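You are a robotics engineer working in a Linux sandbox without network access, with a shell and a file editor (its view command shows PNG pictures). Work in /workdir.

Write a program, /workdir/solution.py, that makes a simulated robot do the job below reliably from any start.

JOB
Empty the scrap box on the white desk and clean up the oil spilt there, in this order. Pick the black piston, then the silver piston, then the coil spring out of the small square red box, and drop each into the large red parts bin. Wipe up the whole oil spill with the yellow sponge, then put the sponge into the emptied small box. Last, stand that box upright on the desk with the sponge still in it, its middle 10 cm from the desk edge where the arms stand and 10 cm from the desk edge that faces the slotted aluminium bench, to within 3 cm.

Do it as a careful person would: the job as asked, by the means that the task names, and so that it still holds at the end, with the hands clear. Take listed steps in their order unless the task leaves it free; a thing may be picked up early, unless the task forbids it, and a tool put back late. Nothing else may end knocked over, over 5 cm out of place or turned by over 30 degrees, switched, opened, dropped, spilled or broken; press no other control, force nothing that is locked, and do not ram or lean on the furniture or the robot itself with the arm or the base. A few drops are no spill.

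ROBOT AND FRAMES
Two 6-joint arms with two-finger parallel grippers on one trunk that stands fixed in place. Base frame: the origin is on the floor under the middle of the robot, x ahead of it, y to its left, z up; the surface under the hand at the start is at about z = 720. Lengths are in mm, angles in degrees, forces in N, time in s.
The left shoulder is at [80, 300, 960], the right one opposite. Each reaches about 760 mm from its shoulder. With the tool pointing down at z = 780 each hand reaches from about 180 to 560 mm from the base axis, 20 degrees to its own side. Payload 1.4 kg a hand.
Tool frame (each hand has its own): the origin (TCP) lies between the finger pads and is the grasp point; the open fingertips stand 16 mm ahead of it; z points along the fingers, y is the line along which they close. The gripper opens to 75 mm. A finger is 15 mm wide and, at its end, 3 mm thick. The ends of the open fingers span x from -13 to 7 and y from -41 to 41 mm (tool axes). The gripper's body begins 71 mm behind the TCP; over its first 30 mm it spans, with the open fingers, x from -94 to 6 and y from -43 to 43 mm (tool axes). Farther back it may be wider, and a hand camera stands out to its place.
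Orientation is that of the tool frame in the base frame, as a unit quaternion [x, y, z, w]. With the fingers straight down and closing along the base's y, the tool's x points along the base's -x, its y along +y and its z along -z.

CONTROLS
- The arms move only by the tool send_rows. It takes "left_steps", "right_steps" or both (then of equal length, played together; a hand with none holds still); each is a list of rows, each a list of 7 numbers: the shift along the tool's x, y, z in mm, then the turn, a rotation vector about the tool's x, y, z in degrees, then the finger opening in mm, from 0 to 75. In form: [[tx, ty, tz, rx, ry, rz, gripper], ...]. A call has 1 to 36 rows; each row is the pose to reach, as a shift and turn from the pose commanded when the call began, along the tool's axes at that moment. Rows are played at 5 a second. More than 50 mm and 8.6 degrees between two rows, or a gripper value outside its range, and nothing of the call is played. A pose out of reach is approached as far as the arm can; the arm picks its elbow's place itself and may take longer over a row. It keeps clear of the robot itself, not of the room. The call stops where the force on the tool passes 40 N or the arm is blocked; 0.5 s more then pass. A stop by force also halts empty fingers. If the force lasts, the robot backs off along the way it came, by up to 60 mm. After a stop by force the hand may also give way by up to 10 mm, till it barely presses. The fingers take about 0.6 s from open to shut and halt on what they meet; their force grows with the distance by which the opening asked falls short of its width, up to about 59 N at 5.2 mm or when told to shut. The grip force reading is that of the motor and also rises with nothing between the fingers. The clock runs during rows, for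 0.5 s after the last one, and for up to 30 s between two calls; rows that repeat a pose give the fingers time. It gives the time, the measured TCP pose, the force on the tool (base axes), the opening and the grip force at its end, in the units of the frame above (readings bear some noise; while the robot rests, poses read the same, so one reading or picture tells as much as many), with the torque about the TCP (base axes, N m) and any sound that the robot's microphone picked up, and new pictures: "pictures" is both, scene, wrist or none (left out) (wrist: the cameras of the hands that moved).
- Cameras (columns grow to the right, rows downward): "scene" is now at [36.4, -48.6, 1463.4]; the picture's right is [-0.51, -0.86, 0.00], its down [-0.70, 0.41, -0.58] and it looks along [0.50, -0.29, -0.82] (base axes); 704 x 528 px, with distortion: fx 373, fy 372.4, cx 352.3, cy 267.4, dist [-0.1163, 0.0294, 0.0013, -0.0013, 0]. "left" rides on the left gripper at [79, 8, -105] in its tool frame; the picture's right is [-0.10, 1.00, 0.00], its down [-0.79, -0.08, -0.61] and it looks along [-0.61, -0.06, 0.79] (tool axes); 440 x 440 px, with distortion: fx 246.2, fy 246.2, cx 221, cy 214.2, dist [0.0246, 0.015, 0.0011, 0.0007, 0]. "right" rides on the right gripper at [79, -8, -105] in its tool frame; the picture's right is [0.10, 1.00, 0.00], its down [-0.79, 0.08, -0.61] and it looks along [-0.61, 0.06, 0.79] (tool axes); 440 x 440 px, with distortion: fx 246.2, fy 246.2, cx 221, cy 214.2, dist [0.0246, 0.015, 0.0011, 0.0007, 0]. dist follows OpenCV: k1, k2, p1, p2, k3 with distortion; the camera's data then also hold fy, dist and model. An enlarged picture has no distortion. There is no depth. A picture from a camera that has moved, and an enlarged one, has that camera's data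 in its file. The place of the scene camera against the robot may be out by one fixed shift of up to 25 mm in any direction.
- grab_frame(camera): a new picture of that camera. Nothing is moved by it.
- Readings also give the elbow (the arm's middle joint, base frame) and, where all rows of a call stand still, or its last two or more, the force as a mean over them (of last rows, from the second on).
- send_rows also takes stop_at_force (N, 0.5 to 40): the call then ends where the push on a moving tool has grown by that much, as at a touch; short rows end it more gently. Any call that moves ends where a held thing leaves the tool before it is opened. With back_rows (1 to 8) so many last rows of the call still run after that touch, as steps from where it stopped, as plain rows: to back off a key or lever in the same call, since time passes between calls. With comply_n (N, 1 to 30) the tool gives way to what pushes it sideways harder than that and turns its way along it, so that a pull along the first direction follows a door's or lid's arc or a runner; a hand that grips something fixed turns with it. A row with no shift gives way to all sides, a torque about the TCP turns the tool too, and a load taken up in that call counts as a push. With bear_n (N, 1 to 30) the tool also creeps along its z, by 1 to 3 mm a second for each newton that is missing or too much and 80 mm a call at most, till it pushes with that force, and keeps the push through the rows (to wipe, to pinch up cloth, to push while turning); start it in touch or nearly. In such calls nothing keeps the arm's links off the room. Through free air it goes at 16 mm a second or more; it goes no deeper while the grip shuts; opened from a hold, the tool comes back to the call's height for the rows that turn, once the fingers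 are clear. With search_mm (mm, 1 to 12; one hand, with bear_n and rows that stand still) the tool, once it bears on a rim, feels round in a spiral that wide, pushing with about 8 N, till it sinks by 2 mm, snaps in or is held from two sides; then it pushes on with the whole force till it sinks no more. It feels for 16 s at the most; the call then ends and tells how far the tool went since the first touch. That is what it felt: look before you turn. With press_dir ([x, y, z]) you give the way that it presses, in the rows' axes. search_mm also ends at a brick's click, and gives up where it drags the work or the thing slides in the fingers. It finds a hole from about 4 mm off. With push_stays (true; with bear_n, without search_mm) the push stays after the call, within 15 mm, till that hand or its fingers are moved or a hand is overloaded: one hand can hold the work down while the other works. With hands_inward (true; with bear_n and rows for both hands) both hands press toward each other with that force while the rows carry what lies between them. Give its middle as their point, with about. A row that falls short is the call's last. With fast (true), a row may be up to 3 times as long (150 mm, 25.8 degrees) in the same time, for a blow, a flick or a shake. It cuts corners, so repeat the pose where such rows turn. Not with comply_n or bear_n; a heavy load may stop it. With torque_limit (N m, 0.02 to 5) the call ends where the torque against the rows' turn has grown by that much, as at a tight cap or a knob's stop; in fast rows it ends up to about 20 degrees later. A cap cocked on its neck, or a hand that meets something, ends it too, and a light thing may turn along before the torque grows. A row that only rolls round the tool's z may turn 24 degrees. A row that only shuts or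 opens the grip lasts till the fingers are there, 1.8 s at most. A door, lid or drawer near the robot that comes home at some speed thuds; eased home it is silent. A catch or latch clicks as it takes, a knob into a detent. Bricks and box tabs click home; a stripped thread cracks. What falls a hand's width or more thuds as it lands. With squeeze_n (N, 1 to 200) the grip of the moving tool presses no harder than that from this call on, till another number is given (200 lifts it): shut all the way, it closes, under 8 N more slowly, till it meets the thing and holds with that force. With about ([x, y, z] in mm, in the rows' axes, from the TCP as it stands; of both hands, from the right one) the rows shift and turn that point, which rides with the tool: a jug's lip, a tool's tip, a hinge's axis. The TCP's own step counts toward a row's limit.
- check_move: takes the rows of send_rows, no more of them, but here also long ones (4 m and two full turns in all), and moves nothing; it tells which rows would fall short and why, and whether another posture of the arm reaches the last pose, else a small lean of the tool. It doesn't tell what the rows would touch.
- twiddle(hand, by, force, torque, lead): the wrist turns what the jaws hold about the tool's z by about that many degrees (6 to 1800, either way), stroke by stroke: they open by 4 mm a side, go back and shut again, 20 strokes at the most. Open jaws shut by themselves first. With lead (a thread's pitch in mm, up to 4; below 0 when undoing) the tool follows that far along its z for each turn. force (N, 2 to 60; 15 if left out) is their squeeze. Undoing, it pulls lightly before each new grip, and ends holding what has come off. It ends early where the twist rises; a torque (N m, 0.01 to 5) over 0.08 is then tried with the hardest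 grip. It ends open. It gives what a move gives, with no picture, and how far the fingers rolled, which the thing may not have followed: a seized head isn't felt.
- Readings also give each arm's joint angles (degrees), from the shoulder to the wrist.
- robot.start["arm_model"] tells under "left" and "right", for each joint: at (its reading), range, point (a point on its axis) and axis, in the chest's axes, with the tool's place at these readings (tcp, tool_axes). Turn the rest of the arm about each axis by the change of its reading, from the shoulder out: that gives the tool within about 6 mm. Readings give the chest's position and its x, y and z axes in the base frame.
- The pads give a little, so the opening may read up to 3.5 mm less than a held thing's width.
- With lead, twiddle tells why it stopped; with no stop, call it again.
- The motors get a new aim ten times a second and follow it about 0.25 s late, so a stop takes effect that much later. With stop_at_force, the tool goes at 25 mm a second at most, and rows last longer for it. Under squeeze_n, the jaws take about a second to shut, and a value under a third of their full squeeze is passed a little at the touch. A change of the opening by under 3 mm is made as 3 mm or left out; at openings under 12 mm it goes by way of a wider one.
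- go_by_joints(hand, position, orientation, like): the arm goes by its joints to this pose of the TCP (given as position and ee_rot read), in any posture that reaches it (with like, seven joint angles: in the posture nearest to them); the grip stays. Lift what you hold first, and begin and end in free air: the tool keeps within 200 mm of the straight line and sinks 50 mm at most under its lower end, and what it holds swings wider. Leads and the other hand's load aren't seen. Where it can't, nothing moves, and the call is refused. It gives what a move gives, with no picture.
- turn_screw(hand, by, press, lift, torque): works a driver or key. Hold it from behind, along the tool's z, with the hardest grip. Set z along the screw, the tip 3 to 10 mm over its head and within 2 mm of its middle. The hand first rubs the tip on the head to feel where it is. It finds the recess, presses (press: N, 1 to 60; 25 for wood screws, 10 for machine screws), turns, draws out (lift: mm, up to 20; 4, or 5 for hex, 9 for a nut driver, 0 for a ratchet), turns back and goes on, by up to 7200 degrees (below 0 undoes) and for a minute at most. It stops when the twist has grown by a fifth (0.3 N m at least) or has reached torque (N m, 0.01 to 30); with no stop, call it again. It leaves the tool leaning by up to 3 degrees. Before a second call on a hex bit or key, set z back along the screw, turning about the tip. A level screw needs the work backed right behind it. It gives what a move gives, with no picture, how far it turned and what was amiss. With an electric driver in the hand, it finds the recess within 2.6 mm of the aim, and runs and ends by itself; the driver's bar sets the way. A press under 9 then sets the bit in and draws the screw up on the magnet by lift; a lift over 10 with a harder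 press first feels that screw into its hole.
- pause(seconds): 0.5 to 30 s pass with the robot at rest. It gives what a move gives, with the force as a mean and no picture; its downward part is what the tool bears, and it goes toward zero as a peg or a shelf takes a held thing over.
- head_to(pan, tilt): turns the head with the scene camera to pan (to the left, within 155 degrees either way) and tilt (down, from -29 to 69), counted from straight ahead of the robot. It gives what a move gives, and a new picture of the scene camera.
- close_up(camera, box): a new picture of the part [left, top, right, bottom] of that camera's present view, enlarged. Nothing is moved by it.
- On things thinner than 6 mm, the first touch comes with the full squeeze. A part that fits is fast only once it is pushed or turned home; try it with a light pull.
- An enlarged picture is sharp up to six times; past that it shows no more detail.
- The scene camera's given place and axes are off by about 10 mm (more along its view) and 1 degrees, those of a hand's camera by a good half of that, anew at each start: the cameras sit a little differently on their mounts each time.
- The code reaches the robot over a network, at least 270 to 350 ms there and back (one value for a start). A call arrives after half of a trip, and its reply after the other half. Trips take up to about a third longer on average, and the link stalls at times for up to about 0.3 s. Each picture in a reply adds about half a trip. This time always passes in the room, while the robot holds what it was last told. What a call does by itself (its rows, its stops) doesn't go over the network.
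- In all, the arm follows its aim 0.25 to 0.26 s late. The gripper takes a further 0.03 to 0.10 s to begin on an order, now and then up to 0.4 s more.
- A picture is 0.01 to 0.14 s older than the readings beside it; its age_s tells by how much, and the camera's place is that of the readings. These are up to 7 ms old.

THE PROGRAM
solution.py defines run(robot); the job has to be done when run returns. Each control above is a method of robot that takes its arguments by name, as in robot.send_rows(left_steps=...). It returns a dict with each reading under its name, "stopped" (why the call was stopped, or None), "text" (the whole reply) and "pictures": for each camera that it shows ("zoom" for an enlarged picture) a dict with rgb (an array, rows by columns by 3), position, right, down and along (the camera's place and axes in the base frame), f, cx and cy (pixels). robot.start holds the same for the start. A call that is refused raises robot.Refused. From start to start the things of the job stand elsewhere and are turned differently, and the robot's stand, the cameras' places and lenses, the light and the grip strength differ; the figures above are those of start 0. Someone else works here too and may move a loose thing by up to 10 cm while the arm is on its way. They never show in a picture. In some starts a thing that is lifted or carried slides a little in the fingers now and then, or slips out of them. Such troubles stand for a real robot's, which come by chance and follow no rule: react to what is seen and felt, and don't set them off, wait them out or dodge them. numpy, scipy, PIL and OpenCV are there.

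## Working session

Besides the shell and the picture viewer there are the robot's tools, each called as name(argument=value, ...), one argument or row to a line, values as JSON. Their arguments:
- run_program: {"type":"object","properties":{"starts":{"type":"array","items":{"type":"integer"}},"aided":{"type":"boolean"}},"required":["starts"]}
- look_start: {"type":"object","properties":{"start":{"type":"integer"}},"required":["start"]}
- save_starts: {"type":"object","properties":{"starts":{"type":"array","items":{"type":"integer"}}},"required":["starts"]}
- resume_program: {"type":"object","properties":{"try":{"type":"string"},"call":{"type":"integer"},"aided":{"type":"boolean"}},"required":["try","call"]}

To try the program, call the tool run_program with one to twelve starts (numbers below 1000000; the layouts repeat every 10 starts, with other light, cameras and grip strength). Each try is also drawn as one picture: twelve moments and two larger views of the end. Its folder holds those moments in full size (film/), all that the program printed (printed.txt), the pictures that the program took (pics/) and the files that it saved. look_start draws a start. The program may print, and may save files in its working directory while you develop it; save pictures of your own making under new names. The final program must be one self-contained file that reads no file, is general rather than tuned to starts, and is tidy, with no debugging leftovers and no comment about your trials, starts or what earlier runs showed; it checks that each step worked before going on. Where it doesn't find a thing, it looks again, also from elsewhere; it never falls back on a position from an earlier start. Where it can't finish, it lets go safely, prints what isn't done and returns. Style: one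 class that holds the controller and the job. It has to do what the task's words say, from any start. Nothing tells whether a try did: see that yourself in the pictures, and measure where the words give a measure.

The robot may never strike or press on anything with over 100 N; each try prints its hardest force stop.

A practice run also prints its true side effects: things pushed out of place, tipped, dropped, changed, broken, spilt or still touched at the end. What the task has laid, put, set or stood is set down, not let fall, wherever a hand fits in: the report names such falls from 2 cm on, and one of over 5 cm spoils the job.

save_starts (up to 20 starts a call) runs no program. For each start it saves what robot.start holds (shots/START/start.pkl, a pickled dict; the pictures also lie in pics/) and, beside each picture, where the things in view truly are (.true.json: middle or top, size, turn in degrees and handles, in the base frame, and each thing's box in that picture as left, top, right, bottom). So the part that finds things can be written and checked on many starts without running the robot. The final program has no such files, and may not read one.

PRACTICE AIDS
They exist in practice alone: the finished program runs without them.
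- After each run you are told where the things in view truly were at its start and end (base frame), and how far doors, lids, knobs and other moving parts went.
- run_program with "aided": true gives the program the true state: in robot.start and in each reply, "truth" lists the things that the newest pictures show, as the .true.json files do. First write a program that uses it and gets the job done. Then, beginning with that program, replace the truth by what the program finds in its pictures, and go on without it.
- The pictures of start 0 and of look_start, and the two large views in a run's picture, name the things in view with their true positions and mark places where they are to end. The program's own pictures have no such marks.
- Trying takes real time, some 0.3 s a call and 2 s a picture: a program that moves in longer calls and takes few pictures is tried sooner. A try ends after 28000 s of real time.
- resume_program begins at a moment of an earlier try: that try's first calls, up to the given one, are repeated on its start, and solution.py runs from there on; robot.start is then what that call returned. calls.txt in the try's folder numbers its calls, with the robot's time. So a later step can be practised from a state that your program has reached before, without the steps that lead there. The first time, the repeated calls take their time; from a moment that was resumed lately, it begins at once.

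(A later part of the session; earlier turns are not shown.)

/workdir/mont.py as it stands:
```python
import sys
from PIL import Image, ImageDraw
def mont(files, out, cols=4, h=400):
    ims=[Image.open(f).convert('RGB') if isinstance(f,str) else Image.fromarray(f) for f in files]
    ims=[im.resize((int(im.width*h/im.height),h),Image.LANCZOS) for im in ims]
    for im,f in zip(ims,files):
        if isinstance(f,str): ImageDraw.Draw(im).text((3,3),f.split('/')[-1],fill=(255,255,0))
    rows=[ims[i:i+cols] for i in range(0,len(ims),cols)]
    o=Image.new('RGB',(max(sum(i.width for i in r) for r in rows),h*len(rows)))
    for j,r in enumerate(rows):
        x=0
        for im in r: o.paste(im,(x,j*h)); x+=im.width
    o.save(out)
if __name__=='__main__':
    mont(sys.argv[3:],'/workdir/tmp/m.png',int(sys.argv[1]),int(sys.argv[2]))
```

```bash
cd /workdir && sed -n 1,520p p2.py
```

```text
# ---------------------------------------------------------------- the controller and the job

class DeskCleaner:
    def __init__(self, robot):
        self.robot = robot
        start = robot.start
        model = start["arm_model"]["right"]
        chest, chest_axes = np.array(start["chest position"]), np.array(start["chest axes"])
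        used = np.any(model["axis"], axis=1)
        limits = np.array(model["range"])[used] + [5, -5]
        limits[2, 0] = 36                                   # keep the elbow well bent
        self.arm = SimpleNamespace(at=np.array(model["at"])[used], limits=limits, used=used,
                                   pivots=np.array(model["point"])[used] @ chest_axes + chest,
                                   hinges=unit(np.array(model["axis"])[used] @ chest_axes),
                                   tcp=np.array(model["tcp"]) @ chest_axes + chest,
                                   axes=(np.array(model["tool_axes"]) @ chest_axes).T)
        self.slant, self.rise = np.eye(3), np.zeros(3)      # the true hand pose against its reading
        self.command = None                                 # the joint angles that the motors aim at, if known
        self.take_readings(start)
        self.opening = min(self.width, 75.0)
        camera = view_of(start["pictures"]["right"])
        self.gains = {"right": white_balance(camera.rgb)}
        camera.eye, camera.axes = (camera.eye - self.position) @ self.axes, self.axes.T @ camera.axes
        self.hand_camera, self.camera_mount = camera, camera.eye
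        self.head_camera, self.head_shift = None, np.zeros(3)
        self.box = self.bin = self.sponge = self.edges = self.goal = None
        self.first_overview = self.last_overview = None
        self.spill = self.oil = np.zeros((0, 3))            # where oil was at first, and where it still is
        self.held, self.hold = None, None                   # what the hand holds, and how
        self.parts = list(PARTS)                            # those that are not yet in the bin
        self.lost = []                                      # those that slipped and are neither in the box nor on the desk

    # ------------------------------------------------------------ arm

    def take_readings(self, reply):
        self.position = np.array(reply["right_position"], float)
        self.axes = Rotation.from_quat(reply["right_ee_rot"]).as_matrix()
        self.joints = np.array(reply["right_joint angles"])[self.arm.used]
        self.width, self.grip = reply["right_grip_width"], reply["right_grip_force"]

    @property
    def pose(self):
        return pose_of(self.position + self.rise, self.slant @ self.axes)

    def bearing(self, point):
        x, y = point[:2] - self.arm.pivots[0, :2]
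        return np.degrees(np.arctan2(y, x))

    def kinematics(self, joints):
        """The tool's position, axes and Jacobian for each set of joint angles."""
        spin, shift = np.tile(np.eye(3), (len(joints), 1, 1)), np.zeros((len(joints), 3))
        pivots, hinges = [], []
        for pivot, hinge, angle in zip(self.arm.pivots, self.arm.hinges, (joints - self.arm.at).T):
            pivots.append(spin @ pivot + shift)
            hinges.append(spin @ hinge)
            spin = spin @ turn(angle[:, None] * hinge)
            shift = pivots[-1] - spin @ pivot
        tcp = spin @ self.arm.tcp + shift
        columns = [np.c_[np.radians(np.cross(hinge, tcp - pivot)), hinge] for pivot, hinge in zip(pivots, hinges)]
        return tcp, spin @ self.arm.axes, np.stack(columns, -1)

    def solve(self, poses):
        """The joint angles that come nearest to each pose, and by how much they miss it."""
        def toward(error, pull):
            return np.linalg.solve(pull @ pull.transpose(0, 2, 1) + 0.05 * np.eye(6), pull @ error[..., None])[..., 0]

        position, axes = poses[:, :3] - self.rise, self.slant.T @ axes_of(poses)
        low, high = np.minimum(self.arm.limits[:, 0], self.joints), np.maximum(self.arm.limits[:, 1], self.joints)
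        joints, weight = np.tile(self.arm.at.clip(low, high), (len(poses), 1)), np.array([1, 1, 1, 4, 4, 4.0])
        for _ in range(16):
            tcp, tool, jacobian = self.kinematics(joints)
            error = np.c_[position - tcp, rotvec_of(axes @ tool.transpose(0, 2, 1))] * weight
            pull = jacobian.transpose(0, 2, 1) * weight
            free = np.where(toward(error, pull) > 0, joints < high, joints > low)
            step = toward(error, pull * free[..., None])
            joints = np.clip(joints + step * 20 / np.maximum(abs(step).max(1, keepdims=True), 20), low, high)
        return joints, length(error)

    def best(self, poses, merit, lift=0.0):
        """The index of the pose with the most merit that is within reach, also when lifted; None if there is none."""
        order = np.argsort(-merit)[:np.isfinite(merit).sum()]
        for chunk in np.split(order, range(150, len(order), 150)) if len(order) else []:
            fine = self.solve(poses[chunk])[1] + self.solve(poses[chunk] + lift * UP)[1] < 1
            if fine.any():
                return chunk[fine.argmax()]
        return None

    def room(self, poses, opening, touching=None):
        """For each pose, the hand's distance from the things on the desk. The fingers may touch the named one."""
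        gaps = [np.full(len(poses), 100.0)]
        for name, place, size, spare in (("bin", self.bin, BIN, 12), ("box", self.box, BOX, 0), ("sponge", self.sponge, SPONGE, 0)):
            if place is not None and name != self.held:
                points = placed(walls(size, size[0] / 10, np.linspace(size[2], 15, size[2] // 35 + 1)), place)
                gaps.append(body_gap(points, poses, self.hold.block if self.held and name != touching else None) - spare)
                if name != touching:
                    gaps.append(finger_gap(points, poses, opening) - spare)
        return np.min(gaps, 0)

    def send(self, rows, **options):
        """Play the rows. Returns why they were stopped, or None."""
        reply = self.robot.send_rows(right_steps=[[*map(float, row), float(self.opening)] for row in rows], **options)
        self.take_readings(reply)
        if reply["stopped"]:
            self.command = None
        return reply["stopped"]

    def follow(self, steps):
        """Go along the poses of one call, leading each joint by its friction lag. Returns why that failed, or None."""
        joints, _ = self.solve(np.vstack([self.pose, steps]))
        lags = [np.zeros(6) if self.command is None else self.command - joints[0]]
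        for change in np.diff(joints, axis=0):
            lags.append(np.clip(lags[-1] + 10 * change, -JOINT_LAG, JOINT_LAG))
        position, axes, jacobian = self.kinematics(joints + lags)
        stop = self.send(np.c_[(position - position[0]) @ axes[0], rotvec_of(axes[0].T @ axes)][1:])
        behind = np.r_[position[-1] - self.position, rotvec_of(axes[-1] @ self.axes.T)]
        if stop or length(behind[:3]) > 30:
            self.command = None
            return stop or "the hand is held up"
        sag = np.linalg.solve(jacobian[-1], behind) - lags[-1]
        self.command = joints[-1] + lags[-1] - (sag if self.command is None else sag.clip(-JOINT_LAG, JOINT_LAG) / 2)
        return None

    def move(self, *poses, speed=150.0, restarts=3):
        """Go smoothly through the poses. False if the arm was stopped on the way."""
        path = np.array([self.pose, *poses])
        legs = np.diff(path, axis=0)
        times = np.r_[0, np.cumsum(np.maximum(length(legs[:, :3]) / speed, abs(legs[:, 3:]).sum(1) / 27) + 1e-3)]
        share = np.r_[np.linspace(0, 1, int(times[-1] * 5) + 6), 1, 1]
        clock = times[-1] * share ** 2 * (3 - 2 * share)
        steps = np.array([np.interp(clock, times, column) for column in path.T]).T
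        for first in range(1, len(steps), 36):
            stop = self.follow(steps[first:first + 36])
            if stop:                                        # the robot may also stop for a lost load that is still there
                now = clock[length((steps - self.pose)[:, :3]).argmin()]
                go_on = restarts > 0 and "left the tool" in stop and self.grips()
                return go_on and self.move(*path[1:][times[1:] >= now], speed=speed, restarts=restarts - 1)
        return True

    def settle(self, pose, speed=60.0, within=(3, 1.5, 4)):
        """Get to a nearby pose, to within these distances along the tool's axes. False if the hand is held up."""
        for _ in range(3):
            off = self.pose - pose
            if (abs(off[:3] @ axes_of(pose)) < within).all() and length(off[3:]) < 2:
                break
            if not self.move(pose, speed=speed) or length((self.pose - pose)[:3]) > 10:
                return False
        return length((self.pose - pose)[:3]) < 7

    def travel(self, goal):
        """Go to a pose by the shortest way that keeps clear of the things on the desk."""
        def span(route):
            return length(np.diff(route[:, :3], axis=0)).sum()

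        if self.command is None and self.pose[2] < PARK[2]:
            self.lift(15)
        start, routes = self.pose, []
        for lift, early, late in product((0, 25, 55, 100, 150), (0, 0.2, 0.4, 0.6, 1), (0, 0.4, 0.6, 0.8, 1)):
            if early <= late:
                routes.append(start + np.outer([0, early, late, 1], goal - start))
                routes[-1][1:3, 2] = max(start[2], goal[2]) + lift
        least, chosen = np.inf, None
        for route in sorted(routes, key=span):
            if span(route) >= least:
                break
            along = np.concatenate([np.linspace(a, b, 14) for a, b in zip(route, route[1:])])
            room = self.room(along, self.width)
            wanted = np.min([room[end] - 1 + 0.3 * (length((along - along[end])[:, :3]) - 30).clip(0) for end in (0, -1)], 0)
            cost = span(route) + 100 * (wanted.clip(max=15) - room).clip(0).max()
            if cost < least:
                cost += 100 * max(self.solve(along)[1].max() - 1, 0)
            if cost < least:
                least, chosen = cost, route
        return self.move(*chosen[1:], speed=110.0 if self.held else 150.0)

    def lift(self, height):
        goal = self.pose + height * UP
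        for _ in range(3):
            if self.pose[2] < goal[2] - 5:
                self.move(goal, speed=70.0)

    def park(self):
        """Take the arm out of the head camera's way. What it holds stays low over the bare desk."""
        pose = self.plan_set_down(self.free_spots(), PARK[:2] + [80, -60]) + 25 * UP if self.holds() else PARK
        if length(self.pose - pose) > 20:
            self.travel(pose)

    # ------------------------------------------------------------ holding things

    def set_fingers(self, opening, squeeze=25):
        self.opening = opening
        for _ in range(3):
            if not self.send(np.zeros((2, 6)), squeeze_n=squeeze):
                break

    def take_hold(self, name, place, shape):
        """Close the fingers on the thing at this place and note how it sits in the hand."""
        inside = in_tool_axes(np.vstack([place[:3], placed(shape, place)]), self.pose[None])[0]
        self.hold = SimpleNamespace(foot=inside[0], block=(inside.min(0), inside.max(0)), tilt=self.pose[4:], opening=self.opening)
        self.set_fingers(18.0 if name == "sponge" else 0.0, squeeze=200 if name in ("sponge", "box") else 25)
        self.held = name
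        return self.holds()

    def grips(self):
        """Whether the fingers' readings fit the thing that they took."""
        return {None: False, "sponge": self.grip > 2, "box": 0.6 < self.width < 15}.get(self.held, 3 < self.width < 26)

    def holds(self):
        """Whether the hand holds something. If it has lost its load, the fingers open again."""
        if self.held and not self.grips():
            self.let_go()
        return self.held is not None

    def let_go(self, opening=None):
        self.held = None
        self.set_fingers(opening or self.hold.opening)

    def poses_over(self, points, yaws):
        """Hand poses that stand the held thing on the points."""
        return poses_at(points, np.c_[yaws, np.tile(self.hold.tilt, (len(yaws), 1))], self.hold.foot)

    def plan_set_down(self, spots, near):
        """A pose that stands the held thing on one of the desk's spots, as near to a point as there is room."""
        spots = spots[np.argsort(length(spots - near))[:40]]
        options = np.array([[*spot, DESK, self.bearing(spot) + yaw] for spot in spots for yaw in range(-90, 91, 15)])
        poses = self.poses_over(options[:, :3], options[:, 3])
        merit = (10 * np.minimum(self.room(poses, self.hold.opening), 15) - length(options[:, :2] - near)
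                 - 0.2 * abs(poses[:, 3] - self.pose[3]))
        choice = self.best(poses, merit, lift=50)
        if choice is None:
            raise RuntimeError(f"there is no place within reach for the {self.held}")
        return poses[choice]

    def set_down(self, spots):
        """Stand the held thing on the nearest of these spots of the desk."""
        pose = self.plan_set_down(spots, self.pose[:2])
        for _ in range(3):
            arrived = self.travel(pose + 18 * UP)
            if not self.holds():
                break
            if arrived:
                self.move(pose - 4 * UP, speed=30.0)
                self.let_go()
                break
        self.lift(50)

    # ------------------------------------------------------------ cameras

    def close_up(self, camera, wide, points):
        """An enlarged picture, white-balanced, of the part of a camera's view that holds the points."""
        size = np.array(wide.rgb.shape[1::-1])
        pixels = project(wide, points).clip(0, size)
        span = size * np.clip((np.ptp(pixels, axis=0) / size).max(), 1 / 7, 0.95)
        low = np.clip((pixels.min(0) + pixels.max(0) - span) / 2, 0, size - span)
        view = view_of(self.robot.close_up(camera=camera, box=[int(v) for v in (*low, *(low + span))])["pictures"]["zoom"])
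        gains = self.gains.setdefault(camera, white_balance(view.rgb))
        view.rgb = np.minimum(view.rgb * gains, 255 * gains.min())
        return view

    def head_view(self, points):
        view = self.close_up("scene", self.head_camera, np.asarray(points) - self.head_shift)
        view.eye += self.head_shift
        return view

    def shift_head_camera(self, shift):
        self.head_shift += shift
        self.first_overview.eye += shift

    def on_hand(self, view):
        """The view, placed where the hand camera is now."""
        axes = axes_of(self.pose)
        return SimpleNamespace(**{**vars(view), "eye": self.pose[:3] + axes @ self.hand_camera.eye, "axes": axes @ self.hand_camera.axes})

    def hand_view(self, points):
        view = self.close_up("right", self.on_hand(self.hand_camera), points)
        self.axes = view.axes @ self.hand_camera.axes.T     # the picture's readings are newer than the last move's
        self.position = view.eye - self.axes @ self.camera_mount
        return self.on_hand(view)

    def from_tool(self, points):
        return np.asarray(points) @ axes_of(self.pose).T + self.pose[:3]

    def finger_mask(self, view):
        mask = np.zeros(view.rgb.shape[:2], bool)
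        for side, heights in product((1, -1), ((-1, 23), (23, 62))):
            points = [[x, side * (self.width / 2 + y), 16 - h] for h in heights
                      for x in (7.5, finger_back(h)) for y in (-1, finger_thickness(h) + 1.5)]
            mask |= silhouette(view, self.from_tool(points))
        return mask

    def fingertip_pixel(self, view, tip):
        """The pixel of the fingertip that should lie at this point of the tool, or None."""
        found = project(view, self.from_tool(tip))
        ahead = project(view, self.from_tool(tip - self.hand_camera.axes[:, 1] * [1, 0, 1])) - found
        scale, ahead, light = length(ahead), unit(ahead), view.rgb.max(-1)
        pixels = np.moveaxis(np.indices(light.shape)[::-1], 0, -1)
        for reach, level in ((32, 0.25), (7, 0.5)):
            near = length(pixels - found) < reach * scale
            dark, bright = np.percentile(light[near], [2, 60])
            finger = pixels[largest(near & (light < dark + level * (bright - dark)) & (redness(view.rgb) < 0.15))]
            if len(finger) < reach * scale ** 2 or dark > 0.7 * bright:
                return None
            out = finger @ ahead
            end = np.sort(out)[-3:].mean()
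            middle = finger[out > end - 1.5 * scale].mean(0)
            found = middle + ahead * (end - middle @ ahead)
        return found

    def calibrate_hand_camera(self):
        """Find where the camera sits on the hand from the fingertips, seen twice against the bare desk."""
        self.set_fingers(75.0)
        spots, eyes = self.free_spots(), []
        for yaw in (-10, 10, -45, 45, 0, -75, 75):
            angles = [[self.bearing(spot) + yaw, 0, 0] for spot in spots]
            poses = poses_at(np.c_[spots, np.full(len(spots), DESK)], angles, [-33, 4, 80])
            choice = self.best(poses, np.where(self.room(poses, 75) > 15, -length(spots - self.goal), -np.inf))
            if choice is None:
                continue
            self.travel(poses[choice])
            tips = np.array([(TIP + [0, self.width / 2, 0]) * [1, side, 1] for side in (1, -1)])
            view = self.hand_view(self.from_tool(tips * [1, 1.8, 1]))
            pixels = [self.fingertip_pixel(view, tip) for tip in tips]
            if any(pixel is None for pixel in pixels):
                continue
            across = [np.eye(3) - np.outer(way, way) for way in unit(rays(view, pixels)) @ axes_of(self.pose)]
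            eye = np.linalg.solve(sum(across), sum(a @ tip for a, tip in zip(across, tips)))
            if length(across[0] @ (tips[0] - eye)) > 2 or length(eye - self.hand_camera.eye) > 45:
                continue
            for other in eyes:
                if length(eye - other) < 2:
                    self.hand_camera.eye = (eye + other) / 2
                    return
            eyes.append(eye)
        raise RuntimeError("the hand camera doesn't show the fingertips clearly")

    # ------------------------------------------------------------ finding things

    def overview(self):
        return self.head_view([[x, y, DESK] + self.head_shift for x, y in product(*WORK_AREA)])

    def overviews(self, *at_hand):
        """Head pictures of the work area to search in turn: those at hand, then new ones, at last from other angles."""
        yield from at_hand
        for pan, tilt in ((0, 0), (0, 0), (8, 4), (-8, -4)):
            self.park()
            if self.head_camera is None or pan:
                self.head_camera = view_of(self.robot.head_to(pan=HEAD[0] + pan, tilt=HEAD[1] + tilt)["pictures"]["scene"])
            yield self.overview()

    def survey(self):
        """With the arm out of the way, find the bin, the box and the sponge."""
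        for view in self.overviews():
            area = shows_work_area(view)
            red = is_red(view.rgb) & area
            found_bin = fit_block(view, largest(red), BIN, rise=0.0 if self.first_overview else 3.0)
            if found_bin is None:
                continue
            if self.first_overview is None:                 # the bin's size in the picture tells the camera's true height
                self.first_overview = view
                self.shift_head_camera([0, 0, DESK - found_bin[2]])
                found_bin[2] = DESK
            box = fit_block(view, largest(red & ~silhouette(view, placed(corners(BIN, 6), found_bin))), BOX)
            if box is None:
                continue
            self.bin, self.box, self.last_overview = found_bin, box, view
            loose = self.held != "sponge" and not self.sponge_in_box(view)
            self.sponge = self.locate_sponge(view, largest(is_yellow(view.rgb) & area)) if loose else None
            return view
        raise RuntimeError("the parts bin and the small box are not both in sight")

    def find_goal(self):
        """Find the point 10 cm from the desk's near edge and from its left edge, which faces the aluminium bench."""
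        for view in self.overviews(self.survey()):
            for inside in (self.box, self.sponge, self.bin - [170, 0, 0, 0]):
                near = inside is not None and find_desk_edge(view, inside, 180)
                left = near and find_desk_edge(view, inside[:2] + near[0] * (near[1] - near[0] @ inside[:2] - 110), 90)
                if left and abs(near[0] @ left[0]) < 0.06:
                    self.edges = np.array([near[0], left[0]])
                    self.goal = np.linalg.solve(self.edges, [near[1] - 100, left[1] - 100])
                    return
        raise RuntimeError("the desk's edges are not in sight")

    def on_desk(self, points, margin):
        return ((points[..., :2] - self.goal) @ self.edges.T < 100 - margin).all(-1)

    def free_spots(self):
        """Points within reach and well away from the oil that have bare desk all around them."""
        grid = level_grid(np.r_[self.goal, DESK], 560, 5)
        first, last = (np.nan_to_num(sample(view.rgb, project(view, grid))) for view in (self.first_overview, self.last_overview))
        desk = self.on_desk(grid, 0)
        light = np.maximum(first.mean(-1), last.mean(-1))   # the arm may hide what was bare at first
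        bare = desk & ~is_coloured(last) & (light > 0.55 * np.percentile(light[desk], 90))
        room, spots = 5 * ndimage.distance_transform_edt(bare)[::4, ::4].ravel(), grid[::4, ::4, :2].reshape(-1, 2)
        room = np.minimum(room, length(spots[:, None] - self.spill[::5, :2]).min(1, initial=999) - 60)
        room[length(spots - self.arm.pivots[0, :2]) > 500] = 0
        return spots[room >= min(room.max() - 12, 75)]

    def locate_box(self, view, within=45):
        """The box near where it was last seen: its foot's middle and its axes, or None."""
        red = is_red(view.rgb)
        red &= ~silhouette(view, placed(corners(BIN, 10), self.bin)) | silhouette(view, placed(corners(BOX, 3), self.box))
        red &= silhouette(view, placed(corners(BOX, within), self.box))
        place = fit_block(view, red, BOX, guess=self.box, rise=8.0)
        if place is None:
            return None
        place[3] = self.box[3] + wrap(place[3] - self.box[3], 90)
        foot, axes, share = refine_box(view, place)
        return (foot, axes) if share > 0.35 and axes[2, 2] > 0.98 else None

    def locate_sponge(self, view, yellow):
        """The sponge's place, or None. It is only a rough one if the sponge doesn't lie flat on the desk."""
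        if len(points_of(view, yellow, DESK)) < 30:
            return None
        on_box = abs(local(points_of(view, yellow, DESK + BOX[2]).mean(0), self.box)[:2]).max() < BOX[0] / 2 - 5
        place = None if on_box else fit_block(view, yellow, SPONGE, rise=2.0 if view.eye[2] < DESK + 400 else 0.0)
        if place is None:
            foot = DESK + (25 if on_box else 0)
            points = points_of(view, yellow, foot + 16, 2.0)[:, :2]
            x, y = np.linalg.eigh(np.cov(points.T))[1][:, 1]
            place = np.r_[points.mean(0), foot, np.degrees(np.arctan2(y, x))]
        return place

    def see_box(self, margin=14):
        """Measure the box with the hand camera. As it stands level, it also tells the hand's true height and tilt."""
        view = self.hand_view(placed(corners(BOX, margin), self.box))
        found = self.locate_box(view, margin + 30)
        if found is None or abs(self.rise[2] + DESK - found[0][2]) > 30:
            return None
        foot, axes = found
        level = turn(np.degrees(np.cross(axes[:, 2], [0, 0, 1])))
        foot = self.pose[:3] + level @ (foot - self.pose[:3])
        self.slant, self.rise = level @ self.slant, self.rise + [0, 0, DESK - foot[2]]
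        self.box = np.r_[foot[:2], DESK, self.box[3] + wrap(rotvec_of(level @ axes)[2] - self.box[3])]
        return self.on_hand(view)

    def look_at(self, point, half, side=0):
        """Bring the hand camera steeply over a place of this half-width, from the given side if the arm can."""
        options = np.array(list(product(range(-90, 91, 15), (0, 8, 16, 24, 32), (185, 215, 260))), float)
        angles = np.c_[self.bearing(point) + options[:, 0], options[:, 1], np.zeros(len(options))]
        back = half + (options[:, 2] - 35) * np.tan(np.radians(options[:, 1]))
        way = np.radians(angles[:, 0])
        eyes = np.c_[point[0] - back * np.cos(way), point[1] - back * np.sin(way), DESK + options[:, 2]]
        poses = poses_at(eyes, angles, self.hand_camera.eye)
        sight = local(np.linspace(point[:3], eyes, 8)[1:5], self.bin)
        past_bin = (abs(sight[..., :2]) - np.array(BIN[:2]) / 2).max(-1).min(0)
        merit = (10 * np.minimum(self.room(poses, self.width), 18) + 3 * np.minimum(past_bin, 25)
                 - back - options[:, 2] / 2 - 0.5 * abs(options[:, 0] - side))
        choice = self.best(poses, merit)
        return choice is not None and self.travel(poses[choice])

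    def look_into_box(self, side=0):
        """A hand picture of the box from above. If the box has gone from its place, the head looks for it."""
        for attempt in range(4):
            self.look_at(self.box, 58, side + (0, 0, 60, -60)[attempt])
            for _ in range(3):
                before, view = self.box, self.see_box()
                if view and length((self.box - before)[:2]) < 10:
                    return view
                if not (view or self.see_box(margin=70)):
                    break
            self.survey()
        raise RuntimeError("the hand camera doesn't find the small box")

    def align_head_camera(self):
        """Shift the head camera's place so that it sees the box where the hand does."""
        for _ in range(3):
            found = self.locate_box(self.head_view(placed(corners(BOX, 35), self.box)))
            self.look_into_box()
            by_hand = self.box
            self.park()
            again = self.locate_box(self.head_view(placed(corners(BOX, 55), self.box)))
            if found and again and length((found[0] - again[0])[:2]) < 10:
                self.shift_head_camera(by_hand[:3] - (found[0] + again[0]) / 2)
                return
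            self.survey()
        raise RuntimeError("head and hand cameras don't agree on the small box")

    def bin_stays(self):
        """Whether the bin is still where it was last seen. The arm may hide part of it."""
        view = self.overview()
        known = silhouette(view, placed(corners(BIN, 14), self.bin)) | silhouette(view, placed(corners(BOX, 25), self.box))
        stray = largest(is_red(view.rgb) & shows_work_area(view) & ~known)
        return stray.sum() < 1200 * pixels_per_mm(view, self.bin) ** 2

    def home_in(self, pose, anchor, sight, offsets):
        """Come down toward a pose that is planned around a thing's place, sighting the thing at each offset from it.

        Returns the pose as corrected, or None if the thing has gone from its place or the hand was held up."""
        inside, yaw = local(pose[:3], anchor), pose[3] - anchor[3]
        if not self.travel(pose + offsets[0]):
            return None
        for offset in offsets:
            for _ in range(3):
                place = sight() if self.settle(pose + offset) else None
                if place is None or length((place - anchor)[:2]) > 20 or abs(place[3] - anchor[3]) > 12:
                    return None
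                before, pose = pose, np.r_[placed(inside, place), place[3] + yaw, pose[4:]]
                if length((pose - before)[:2]) < 4:
                    break
            self.settle(pose + offset)
        return pose

    def sight_box(self):
        return None if self.see_box() is None else self.box

    def rim(self):
        return placed(walls(BOX, 3, [BOX[2] - BOX_WALL / 2, BOX[2] / 2], BOX_WALL / 2), self.box)

    def leave_box(self):
        """Draw the fingers out over the box's rim. If the box comes along, set it back and free the fingers."""
        for _ in range(3):
            low, known = self.pose, (self.rise, self.slant, self.box)
            self.lift(17)
            if self.see_box() is None or self.rise[2] > known[0][2] - 9:
                break
            self.rise, self.slant, self.box = known
            self.move(low, speed=30.0)
            self.let_go(None if self.held else max(self.width - 5, 8))
        self.lift(DESK + BOX[2] + 45 - self.pose[2])
```

```bash
cd /workdir && sed -n 520,900p p2.py; cat p3.py exp.py
```

```text
        self.lift(DESK + BOX[2] + 45 - self.pose[2])

    # ------------------------------------------------------------ the parts

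    def parts_in_box(self, view):
        inner = BOX[0] - 2 * BOX_WALL - 2.5
        visible = silhouette(view, placed(corners((inner, inner, 0)) + [0, 0, BOX[2] - 1], self.box)) & ~self.finger_mask(view)
        floor, scale, sought, found = self.box[:3] + [0, 0, BOX_FLOOR], pixels_per_mm(view, self.box), list(self.parts), {}
        while sought:                                       # the clearest part first, so that no other is matched to it
            part = max((match_part(view, name, visible, floor, 36, in_box=True) for name in sought), key=lambda part: part.score)
            sought.remove(part.name)
            if part.score > 0.68 and part.strength > 0.35:
                found[part.name] = part
                shape = silhouette(view, placed(part_rings(part.name, part.lying).reshape(-1, 3), part.place))
                visible &= ~ndimage.binary_dilation(shape, iterations=int(scale) + 1)
        return found

    def plan_pinch(self, part, others, tried):
        """The hand pose and opening that leave the fingers the most room around a part, unlike the poses tried."""
        cylinders, rings = PARTS[part.name], part_rings(part.name, part.lying)
        if part.lying:
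            across = part.place[3] + np.array([-10, 0, 10, 170, 180, 190])
            holds = [(ring.mean((0, 1)), 2 * radius, across) for ring, (_, _, radius) in zip(rings, cylinders)]
            holds.append(((rings[0, 0].mean(0) + rings[-1, -1].mean(0)) / 2, cylinders[-1][1] + 2, across + 90))
        else:
            holds = [([0, 0, cylinders[-1][1] - 6.5], 2 * cylinders[-1][2], self.bearing(part.place) + np.arange(-105, 106, 7.5))]
        # How much wider than the part the fingers open, and how far off their middle it sits in x and y.
        jaws = ((6, 0, 0), (8, 0, 0), (10, 0, 0), (13, 0, 0), (8, 0, 1.5), (8, 0, -1.5), (10, 4, 0), (10, -3, 0))
        options = np.array([[*placed(point, part.place), wrap(yaw), pitch, lean, width + spare, *aside, 0]
                            for point, width, yaws in holds for yaw, pitch, lean, (spare, *aside) in
                            product(yaws, (0, 8, 16, 24, 32, 40), (-21, -14, -7, 0, 7, 14, 21), jaws)])
        openings = options[:, 6]
        poses = poses_at(options[:, :3], options[:, 3:6], PAD + options[:, 7:])
        axes = axes_of(poses)
        lowest = poses[:, 2] + axes[:, 2] @ [6.5, 0, 16] - abs(axes[:, 2, 1]) * (openings / 2 + 2)
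        raised = np.maximum(part.place[2] + 1 - lowest, 0)
        poses += raised[:, None] * UP
        points = [placed(part_rings(p.name, p.lying, 4)[:, :, ::2].reshape(-1, 3), p.place) for p in [part, *others]]
        gap = np.min([finger_gap(points[0], poses, openings), finger_gap(self.rim(), poses, openings, True) - BOX_WALL / 2,
                      *(finger_gap(other, poses, openings, True) for other in points[1:])], 0)
        merit = (np.minimum(gap, 6) - 0.1 * abs(poses[:, 5]) - 0.05 * poses[:, 4] - 0.7 * raised - 0.35 * abs(options[:, 7])
                 - 0.008 * abs(poses[:, 3] - self.bearing(part.place)))
        for pose in tried:
            merit -= 2 * ((length((poses - pose)[:, :2]) < 15) & (abs(poses - pose)[:, 3] < 25))
        for good in np.array_split(np.argsort(-merit), 5):
            room = self.room(poses[good], openings[good], touching="box")
            choice = self.best(poses[good], np.where(room > -15, merit[good] + np.minimum(room, 8), -np.inf), lift=55)
            if choice is not None:
                return poses[good[choice]], openings[good[choice]]
        raise RuntimeError(f"the {part.name} lies out of reach")

    def stray_spots(self, view):
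        """Points of the desk at which a small thing lies that wasn't there at first."""
        scale = pixels_per_mm(view, self.box)
        level = ground(view, DESK)
        before = sample(darkness(self.first_overview, 40 * scale), project(self.first_overview, level))
        new = darkness(view, 40 * scale) - grown(np.nan_to_num(before, nan=9), 1)
        hand = silhouette(view, self.from_tool(list(product((-115, 130), (-75, 75), (-280, 30)))))
        things = silhouette(view, placed(corners(BIN), self.bin)) | silhouette(view, placed(corners(BOX), self.box))
        area = self.on_desk(level, 0) & in_work_area(level) & ~hand & ~things & ~grown(is_coloured(view.rgb), 2)
        labels, count = ndimage.label(ndimage.binary_closing((new > 0.12) & area))
        index = np.arange(1, count + 1)
        sizes = ndimage.sum(labels > 0, labels, index) / scale ** 2
        order = np.argsort(-ndimage.sum(new, labels, index))
        middles = [np.argwhere(labels == index[i]).mean(0)[::-1] for i in order if 60 < sizes[i] < 1500]
        return [np.r_[on_plane(view, middle, DESK + 8)[:2], DESK] for middle in middles[:3]]

    def part_on_desk(self, name, spot):
        """The part, if the hand camera shows it near this spot of the desk."""
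        view = self.hand_view(placed(corners((90, 90, 22)), np.r_[spot[:3], 0]))
        scale = pixels_per_mm(view, spot)
        visible = ~self.finger_mask(view) & ~grown(without_details(is_coloured(view.rgb), 3.5 * scale) > 0, 1.5 * scale)
        part = match_part(view, name, visible, spot, 25, in_box=False)
        return part if part.score > 0.65 and part.strength > 0.42 else None

    def search_desk(self, name, side, thorough):
        """Look for the part where the head sees something new and, if thorough, where things block its view."""
        view = self.survey()
        spots = self.stray_spots(view)
        for place, distance in ((self.box, 62), (self.sponge, 42)):
            if thorough and place is not None:
                spots.append(np.r_[place[:2] + distance * unit(place[:2] - view.eye[:2]), DESK])
        for spot in spots:
            part = self.look_at(spot, 35, side) and self.part_on_desk(name, spot)
            if part:
                return part
        return None

    def pick_part(self, part, others, tried):
        """One attempt to get the part into the fingers."""
        def sight_in_box():
            view = self.see_box()
            again = view and self.parts_in_box(view).get(part.name)
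            moved = again and again.score > 0.85 and length(local(again.place[:3], self.box) - inside) > 8
            return None if view is None or moved else self.box

        def sight_on_desk():
            again = self.part_on_desk(part.name, part.place)
            return again and np.r_[again.place[:3], part.place[3]]

        in_box, inside = part.place[2] > DESK, local(part.place[:3], self.box)
        pose, opening = self.plan_pinch(part, others, tried)
        tried.append(pose)
        self.set_fingers(opening)
        back = np.r_[-17 * axes_of(pose)[:, 2], 0, 0, 0]
        offsets = [back + (DESK + BOX[2] + 32 - pose[2] - back[2]) * UP, back]
        pose = self.home_in(pose, *((self.box, sight_in_box) if in_box else (part.place, sight_on_desk)), offsets)
        if pose is not None and self.settle(pose, speed=30.0, within=(2.5, 2.5, 2.5)):
            self.take_hold(part.name, part.place, part_rings(part.name, part.lying).reshape(-1, 3))
        if in_box:
            self.leave_box()
        else:
            self.lift(40)
        return self.holds()

    def plan_drop(self):
        """A pose low over the middle of the bin, or as near to it as the arm reaches."""
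        options = np.array(list(product((-30, -15, 0, 15, 30), range(-70, 71, 20), (-40, -15, 10, 35, 60),
                                        (-30, 0, 30), (10, 25, 35, 45, 55, 65, 75))), float)
        points = placed(options[:, :3] + [0, 0, BIN[2]], self.bin)
        poses = poses_at(points, np.c_[self.bearing(self.bin) + options[:, 3], options[:, 4], np.zeros(len(points))], [0, 0, 18])
        inside = (np.array(BIN[:2]) / 2 - abs(options[:, :2])).min(1)
        merit = inside - 0.1 * abs(options[:, 1]) - 0.3 * options[:, 2] - 0.2 * abs(options[:, 3]) - 0.4 * options[:, 4]
        choice = self.best(poses, np.where(self.room(poses, 40) > 5, merit, -np.inf), lift=60)
        if choice is None:
            raise RuntimeError("the parts bin is out of reach")
        return poses[choice]

    def over_bin(self):
        return (abs(local(self.from_tool([0, 0, 18]), self.bin)[:2]) < np.array(BIN[:2]) / 2 - 20).all()

    def drop_into_bin(self):
        """Carry the held part to the bin and drop it there. False if it was lost on the way."""
        for _ in range(5):
            pose = self.plan_drop()
            above = pose + max(DESK + BIN[2] + 55 - pose[2], 0) * UP
            arrived = self.travel(above) and self.holds() and self.bin_stays() and self.move(pose, speed=80.0)
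            landed = (arrived or not self.holds()) and self.over_bin() and self.bin_stays()
            if landed:
                self.let_go(35.0)
            self.lift(above[2] - self.pose[2])
            if not self.holds():
                return landed
            self.survey()
            if not self.holds():
                return False
        raise RuntimeError("the hand doesn't get to the parts bin")

    def scrap_part(self, name):
        """Bring a part into the bin, from the box or from wherever it has fallen."""
        tried, carried, unseen = [], False, 0
        for side in (0, 0, 70, -70) * 3:
            others = self.parts_in_box(self.look_into_box(side))
            part = others.pop(name, None) or self.search_desk(name, side, thorough=unseen > 0)
            unseen = 0 if part else unseen + 1
            if unseen == 3 and carried:
                self.lost.append(name)
                break
            if part and self.pick_part(part, list(others.values()), tried):
                tried, carried = [], True
                if self.drop_into_bin() and not self.search_desk(name, side, thorough=False):
                    break
        else:
            raise RuntimeError(f"the {name} is not to be found or doesn't stay in the fingers")
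        self.parts.remove(name)

    # ------------------------------------------------------------ the sponge and the oil

    def sight_sponge(self):
        view = self.hand_view(placed(corners(SPONGE, 30), self.sponge))
        place = self.locate_sponge(view, is_yellow(view.rgb))
        if place is None:
            return None
        self.sponge = np.r_[place[:3], self.sponge[3] + wrap(place[3] - self.sponge[3], 180)]
        return self.sponge

    def sponge_in_hand(self):
        """The pixels that the held sponge covers in the hand camera's picture of the fingers."""
        return is_yellow(self.hand_view(self.from_tool(list(product((-40, 50), (-35, 35), (-10, 40))))).rgb)

    def pick_sponge(self):
        """One attempt to take the sponge by its waist."""
        if self.sponge is None:
            return False
        angles = np.array([[wrap(self.sponge[3] + flip), pitch, 0] for flip in (0, 180) for pitch in (24, 30, 16, 8)])
        poses = poses_at(self.sponge[:3] + [0, 0, 14], angles, PAD)
        merit = (10 * np.minimum(self.room(poses, 52, "sponge"), 3) - abs(angles[:, 1] - 24)
                 - 0.1 * abs(angles[:, 0] - self.bearing(self.sponge)))
        choice = self.best(poses, merit, lift=60)
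        if choice is None:
            raise RuntimeError("the sponge lies out of reach")
        self.set_fingers(52.0)
        pose = self.home_in(poses[choice], self.sponge, self.sight_sponge, [55 * UP, 22 * UP])
        if pose is not None and self.settle(pose, speed=40.0, within=(2.5, 3, 2.5)):
            self.take_hold("sponge", self.sponge, corners(SPONGE) * [0.87, 1.05, 1])
        self.lift(18 if self.held else 50)
        if self.holds():
            self.hold.looks = self.sponge_in_hand() & (self.sponge[2] < DESK + 15)
        return self.holds()

    def sponge_sits_well(self):
        """Whether the sponge was taken flat from the desk and hasn't slid in the fingers since."""
        now = self.sponge_in_hand()
        return (now & self.hold.looks).sum() > 0.75 * (now | self.hold.looks).sum()

    def find_spill(self):
        for view in self.overviews(self.first_overview):
            level = ground(view, DESK)
            stains, _ = oil_stains(view, self.on_desk(level, 8) & in_work_area(level))
            self.spill = self.oil = points_of(view, largest(stains), DESK)
            if len(self.spill) > 20:
                return
        raise RuntimeError("the oil is not in sight")

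    def look_for_oil(self):
        """Update the points of the desk on which there is oil. Those that are hidden now count as before."""
        low, high = self.spill.min(0) - 55, self.spill.max(0) + 55
        view = self.head_view([[x, y, DESK] for x, y in product(*zip(low[:2], high[:2]))])
        level = ground(view, DESK)
        oil, hidden = oil_stains(view, self.on_desk(level, 8) & ((level > low) & (level < high)).all(-1))
        if len(self.oil):
            self.oil = self.oil[sample(hidden, project(view, self.oil)[None])[0] > 0]
        self.oil = np.vstack([self.oil, points_of(view, oil, DESK)])

    def plan_strokes(self):
        """Side-by-side strokes, as pairs of poses, that take the sponge over the most oil; and the oil they leave."""
        middle, plans = self.oil.mean(0), []
        for yaw in self.bearing(middle) + np.arange(-90, 91, 15):
            frame = np.r_[middle, yaw]
            across, along, _ = local(self.oil, frame).T
            span = max(np.ptp(across) - 16, 0)
            strokes, left, tight = [], np.ones(len(self.oil), bool), 0
            for lane in (across.min() + across.max() - span) / 2 + np.linspace(0, span, int(np.ceil(span / 26)) + 1):
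                under = abs(across - lane) < 24
                if not under.any():
                    continue
                steps = np.arange(along[under].min() - 30, along[under].max() + 31, 4)
                points = placed([[lane, step, 0] for step in steps], frame)
                poses = self.poses_over(points, np.full(len(steps), yaw))
                room = self.room(poses, self.width)
                on_oil = (steps > along[under].min()) & (steps < along[under].max())    # there the sponge may brush the box
                fine = largest((room > np.where(on_oil, -5, 10)) & (self.room(poses, self.width, "box") > 4)
                               & self.on_desk(points, 22) & (self.solve(poses)[1] < 1))
                tight += 1 - fine.mean()
                if fine.sum() > 5:
                    strokes.append(poses[fine][[0, -1] if room[fine][0] > room[fine][-1] else [-1, 0]])
                    left &= ~(under & (along > steps[fine][0] - 12) & (along < steps[fine][-1] + 12))
            plans.append((left.sum() + 10 * tight + len(strokes) + abs(yaw - self.pose[3]) / 30, strokes, self.oil[left]))
        return min(plans, key=lambda plan: plan[0])[1:]

    def wipe(self, press):
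        """Rub the sponge there and back along each stroke, aiming this far into the desk for a light press."""
        strokes, left = self.plan_strokes()
        for start, end in strokes:
            if self.travel(start + 18 * UP):
                self.move(start - press * UP, end - press * UP, speed=60.0)
                self.move(start - press * UP, start + 18 * UP, speed=60.0)
                self.lift(start[2] + 18 - self.pose[2])
            if not self.holds():
                return
        self.oil = left

    def box_near_oil(self):
        return (abs(local(self.oil, self.box)[:, :2]).max(1) < BOX[0] / 2 + 8).any()

    def wipe_up(self):
        for attempt in range(10):
            self.survey()
            self.look_for_oil()
            if not len(self.oil):
                return
            if self.box_near_oil():                         # lay the sponge down, then stand the box aside
                if self.holds() or self.pick_box():
                    self.set_down(self.free_spots())
            elif self.holds() or self.pick_sponge():
                self.wipe(press=7 + attempt / 2)
        raise RuntimeError("some oil doesn't come off")

    def sponge_in_box(self, view):
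        """Whether the picture shows the sponge, and only within the box's rim."""
        yellow = is_yellow(view.rgb) & silhouette(view, placed(corners(BOX, 40), self.box))
        inside = silhouette(view, placed(corners((*BOX[:2], 0), 2) + [0, 0, BOX[2]], self.box))
        return (yellow & inside).sum() > max(0.97 * yellow.sum(), 700 * pixels_per_mm(view, self.box) ** 2)

    def lower_into_box(self):
        """One attempt to lay the held sponge on the box's floor."""
        poses = self.poses_over(self.box[:3] + [0, 0, BOX_FLOOR], wrap(self.box[3] + np.arange(4) * 90))
        merit = 10 * np.minimum(self.room(poses, 45, "box"), 10) - abs(poses[:, 3] - self.bearing(self.box))
        choice = self.best(poses, merit, lift=50)
        if choice is None:
            raise RuntimeError("the small box stands out of reach")
        heights = np.arange(12.0)[:, None] * UP             # as low as the fingers have room to open
        lowest = heights[min((finger_gap(self.rim(), poses[choice] + heights, 45) < BOX_WALL / 2 + 2.5).sum(), 11)]
        if self.home_in(poses[choice], self.box, self.sight_box, [48 * UP, lowest]) is not None:
            self.let_go(45.0)
        self.leave_box()

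    def pack_sponge(self):
        for _ in range(8):
            if self.holds() or self.pick_sponge():
                if self.sponge_sits_well():
                    self.lower_into_box()
                else:
                    self.set_down(self.free_spots())
            if self.sponge_in_box(self.survey()):
                return
        raise RuntimeError("the sponge doesn't go into the small box")

    # ------------------------------------------------------------ the box

    def pick_box(self):
        """One attempt to take the box by the middle of a wall, beside the sponge if that lies in it."""
        view = self.look_into_box()
        inside = silhouette(view, placed(corners(BOX), self.box))
        sponge = np.vstack([self.box[:3], points_of(view, is_yellow(view.rgb) & inside, DESK + BOX_FLOOR + SPONGE[2], 2.0)])
        options = np.array([[*placed([0, (BOX[1] - BOX_WALL) / 2, BOX[2] - 13], self.box + [0, 0, 0, wall]),
                             wrap(self.box[3] + wall + flip), pitch, 0]
                            for wall, flip, pitch in product((0, 90, 180, 270), (0, 180), (8, 16, 24))])
        poses = poses_at(options[:, :3], options[:, 3:], PAD)
        merit = (np.minimum(finger_gap(sponge, poses, 14), 3) + np.minimum(self.room(poses, 14, "box"), 10)
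                 - 0.05 * abs(poses[:, 4] - 16) - 0.03 * abs(poses[:, 3] - self.bearing(self.box)))
        choice = self.best(poses, merit, lift=40)
        if choice is None:
            raise RuntimeError("the small box stands out of reach")
        self.set_fingers(14.0)
        pose = self.home_in(poses[choice], self.box, self.sight_box, [32 * UP, 8 * UP])
        if pose is not None and self.settle(pose, speed=30.0, within=(3, 3, 3)):
            self.take_hold("box", self.box, corners(BOX))
        self.lift(18 if self.held else 45)
        return self.holds()

    def place_box(self):
        """Stand the box at the goal, and again with a corrected aim if the head camera sees it off."""
        aim = self.goal
        for attempt in range(6):
            if self.pick_box():
                self.set_down(aim[None])
            if not self.sponge_in_box(self.survey()):
                self.pack_sponge()
            off = self.box[:2] - self.goal
            if length(off) < 14 + 2 * attempt:
                return
            if length(self.box[:2] - aim) < 35:
                aim = aim - off
        raise RuntimeError("the small box doesn't get to its place")

    # ------------------------------------------------------------ the job

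    def prepare(self):
        self.find_goal()
        self.calibrate_hand_camera()
        self.align_head_camera()
        self.find_goal()
        self.find_spill()

    def withdraw(self):
        """Set down what the hand still holds and take the arm away."""
        try:
            if self.holds():
                self.set_down(self.free_spots())
            self.park()
        except (RuntimeError, self.robot.Refused) as trouble:
            print(f"The arm could not be taken away: {trouble}.")

    def do_job(self):
        steps = [("look over the desk", self.prepare),
                 *((f"drop the {name} into the parts bin", partial(self.scrap_part, name)) for name in PARTS),
                 ("wipe up the oil", self.wipe_up),
                 ("put the sponge into the small box", self.pack_sponge),
                 ("stand the small box at the desk's corner", self.place_box)]
        for done, (_, step) in enumerate(steps):
            try:
                step()
            except (RuntimeError, self.robot.Refused) as trouble:
                self.withdraw()
                print(f"Stopped, as {trouble}. Not done: {'; '.join(what for what, _ in steps[done:])}.")
                return
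        for name in self.lost:
            print(f"Perhaps not done: the {name} slipped on its way and was not seen again; it may not be in the parts bin.")
        print("The rest of the job is done." if self.lost else "The job is done.")


def run(robot):
    DeskCleaner(robot).do_job()

def run(robot):
    import sys; sys.path.insert(0, '/workdir')
    import dev
    tap, log = dev.instrument(globals(), robot)
    job = DeskCleaner(tap)
    dev.watch_hold(globals(), job, tap)
    job.do_job()
```

```bash
cd /workdir && cat oilpics.sh; python3 mont.py 5 240 $(bash oilpics.sh 022_start114); ls runs/022_start114 | head -30; cat dev.py
```

```text
#!/bin/bash
for r in "$@"; do grep -B3 "^look_for_oil" runs/$r/log.txt | grep close_up | awk -v r=$r '{printf "runs/%s/v%03d.jpg ", r, substr($1,2)}'; done
calls.txt
film
film.png
log.txt
pics
printed.txt
solution.py
v003.jpg
v003.pkl
v006.jpg
v006.pkl
v008.jpg
v008.pkl
v009.jpg
v009.pkl
v011.jpg
v011.pkl
v012.jpg
v012.pkl
v014.jpg
v014.pkl
v015.jpg
v015.pkl
v017.jpg
v017.pkl
v020.jpg
v020.pkl
v022.jpg
v022.pkl
v026.jpg
"""Development wrapper: logs calls and intermediate results to log.txt."""
import sys, time, pickle, traceback, numpy as np
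np.set_printoptions(suppress=True, precision=1, linewidth=200)
def short(v):
    if isinstance(v, np.ndarray): return str(v) if v.size <= 6 else f'<{v.shape}>'
    if isinstance(v, (float, np.floating)): return '%.2f' % v
    if isinstance(v, (tuple, list)): return '(' + ', '.join(short(x) for x in v[:6]) + ')'
    if isinstance(v, dict): return '{' + ', '.join(f'{k}: {short(x)}' for k, x in v.items()) + '}'
    if hasattr(v, 'rgb'): return '<view>'
    if hasattr(v, 'lying'): return short(tuple(vars(v).values()))
    if callable(v): return 'fn'
    return str(v)[:60]
class Tap:
    def __init__(s, robot, log): s.r = robot; s.start = robot.start; s.Refused = robot.Refused; s.log = log; s.n = 0; s.truth = {}; s.note(robot.start)
    def note(s, o):
        for t in o.get('truth', []):
            if t['name'] in ('large piston', 'small piston', 'coil spring', 'sponge', 'reject box', 'parts bin') and t['centre'][1] < 150:
                now = np.array([*t['centre'], t.get('yaw', 0) if 'box' in t['name'] or 'bin' in t['name'] else 0, t.get('tilt', 0)])
                if t['name'] not in s.truth or abs(s.truth[t['name']] - now).max() > 1.5: s.log(f'   TRUTH {t["name"]} {now} {t.get("yaw","")}'); s.truth[t['name']] = now
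    def __getattr__(s, k):
        def call(**kw):
            o = getattr(s.r, k)(**kw); s.n += 1; s.last = o
            if o.get('stopped'): s.log('STOPPED ' + repr(o['stopped']))
            extra = [l for l in o['text'].split('\n') if not l.startswith(('left', 'right', 'chest', 'head', 't:')) and 'times' not in l]
            if 'right_position' in o: s.log(f'  #{s.n} {k}[{len(kw.get("right_steps", []))}] t={o["t"]} p={o["right_position"]} F={o["right_ft_force"]} w={o["right_grip_width"]}/{o["right_grip_force"]} {extra or ""}')
            else: s.log(f'  #{s.n} {k} {kw.get("camera")} {kw.get("box")}')
            s.note(o); return o
        return call
def instrument(mod, robot, quiet=()):
    f = open('log.txt', 'w')
    def log(t): f.write(t + '\n'); f.flush()
    tap = Tap(robot, log); C = mod['DeskCleaner']
    skip = {'grips', 'follow', 'overviews', 'take_readings', 'bearing', 'kinematics', 'solve', 'best', 'room', 'send', 'close_up', 'on_hand', 'from_tool', 'finger_mask', 'holds_part', 'on_desk', 'poses_over', 'lift', 'holds', 'overview', 'set_fingers', 'park', 'sight_box', 'let_go', *quiet}
    def wrapf(name, fn, method):
        def g(*a, **k):
            r = fn(*a, **k)
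            if name in ('hand_view', 'head_view'):
                import cv2
                cv2.imwrite(f'v{tap.n:03d}.jpg', r.rgb[..., ::-1].clip(0, 255).astype('u1'), [1, 92])
                pickle.dump(({**vars(r), 'rgb': r.rgb.astype('f2')}, state(a[0])), open(f'v{tap.n:03d}.pkl', 'wb'))
            elif name == 'move': log(f' move to {short(a[-1])} err {short(a[0].pose - a[-1])} {r}')
            elif name == 'see_box': log(f'see_box {r is not None} {a[0].box} rise {a[0].rise[2]:.1f} slant {mod["rotvec_of"](a[0].slant)}')
            elif name in ('settle', 'travel') and r: pass
            else: log(f'{name}{short(a[1:]) if method else ""} -> {short(r)}')
            return r
        return g
    for name, fn in list(vars(C).items()):
        if callable(fn) and not name.startswith('_') and name not in skip: setattr(C, name, wrapf(name, fn, True))
    for name in ('fit_block', 'refine_box', 'match_part'): mod[name] = wrapf(name, mod[name], False)
    return tap, log

def state(job):
    from types import SimpleNamespace
    return {x: SimpleNamespace(**{**vars(v), 'rgb': v.rgb.shape if 'camera' in x else v.rgb.clip(0, 255).astype('u1')}) if hasattr(v, 'rgb') else v for x, v in vars(job).items() if x != 'robot' and not callable(v)}
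def restore(mod, tap, start, pkl):
    from types import SimpleNamespace
    job = mod['DeskCleaner'](SimpleNamespace(start=pickle.load(open(f'/workdir/shots/{start % 10}/start.pkl', 'rb'))))
    for x, v in pickle.load(open(pkl, 'rb'))[1].items():
        if hasattr(v, 'rgb'): v.rgb = np.zeros(v.rgb, 'f4') if isinstance(v.rgb, tuple) else v.rgb.astype('f4')
        setattr(job, x, v)
    job.robot = tap
    if tap is not None: job.take_readings(tap.pause(seconds=0.5))
    return job
def load_view(pkl):
    from types import SimpleNamespace
    v = SimpleNamespace(**pickle.load(open(pkl, 'rb'))[0]); v.rgb = v.rgb.astype('f4'); return v

def watch_hold(mod, job, tap):
    """Log where the held thing truly is in the tool's axes."""
    note = tap.note
    def more(o):
        note(o)
        name = {'black piston': 'large piston', 'silver piston': 'small piston', 'box': 'reject box'}.get(job.held, job.held)
        if name and 'right_position' in o:
            for t in o.get('truth', []):
                if t['name'] == name and t['centre'][1] < 150:
                    R = mod['Rotation'].from_quat(o['right_ee_rot']).as_matrix()
                    tap.log(f'   INHAND {name} {(np.array(t["centre"]) - o["right_position"]) @ R}')
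    tap.note = more

def inject_slips(job, tap, plan):
    """plan: name -> list of distances (mm of carrying) after which the thing is let go."""
    send = job.send; gone = [0.0]
    def g(rows, **k):
        todo = plan.get(job.held)
        if not todo or k: 
            if not job.held: gone[0] = 0.0
            return send(rows, **k)
        d = gone[0] + np.cumsum(np.linalg.norm(np.diff(np.vstack([np.zeros(6), rows])[:, :3], axis=0), axis=1))
        if d[-1] < todo[0]:
            gone[0] = d[-1]; return send(rows)
        i = min(int((d < todo[0]).sum()), 32); todo.pop(0); gone[0] = 0.0
        wide = min(job.width + (28 if job.held == 'sponge' else 12), 75)
        tap.log(f'SLIP {job.held}')
        tap.send_rows(right_steps=[[*map(float, r), float(job.opening)] for r in rows[:i + 1]] + [[*map(float, rows[i]), wide]] * 3)
        send(np.zeros((2, 6))); job.command = None
        return 'the held thing left the tool'
    job.send = g

def relocate(job, name, where, yaw=0):
    """Move a thing with the arm, then make the job forget it."""
    old = job.box, job.sponge
    for _ in range(3):
        if (job.pick_box if name == 'box' else job.pick_sponge)(): break
    pose = job.poses_over(np.r_[where, 720.0], np.array([job.pose[3] + yaw]))[0]
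    job.move(job.pose + [0, 0, 40, 0, 0, 0], pose + [0, 0, 58, 0, 0, 0], pose + [0, 0, 15, 0, 0, 0], speed=80.); job.move(pose - [0, 0, 4, 0, 0, 0], speed=30.); job.let_go(); job.lift(70)
    job.box, job.sponge = old
    job.robot.log(f'RELOCATED {name}')

def picture(path):
    import json, cv2
    return {**json.load(open(path[:-4] + '.json')), 'rgb': cv2.imread(path)[..., ::-1]}
```

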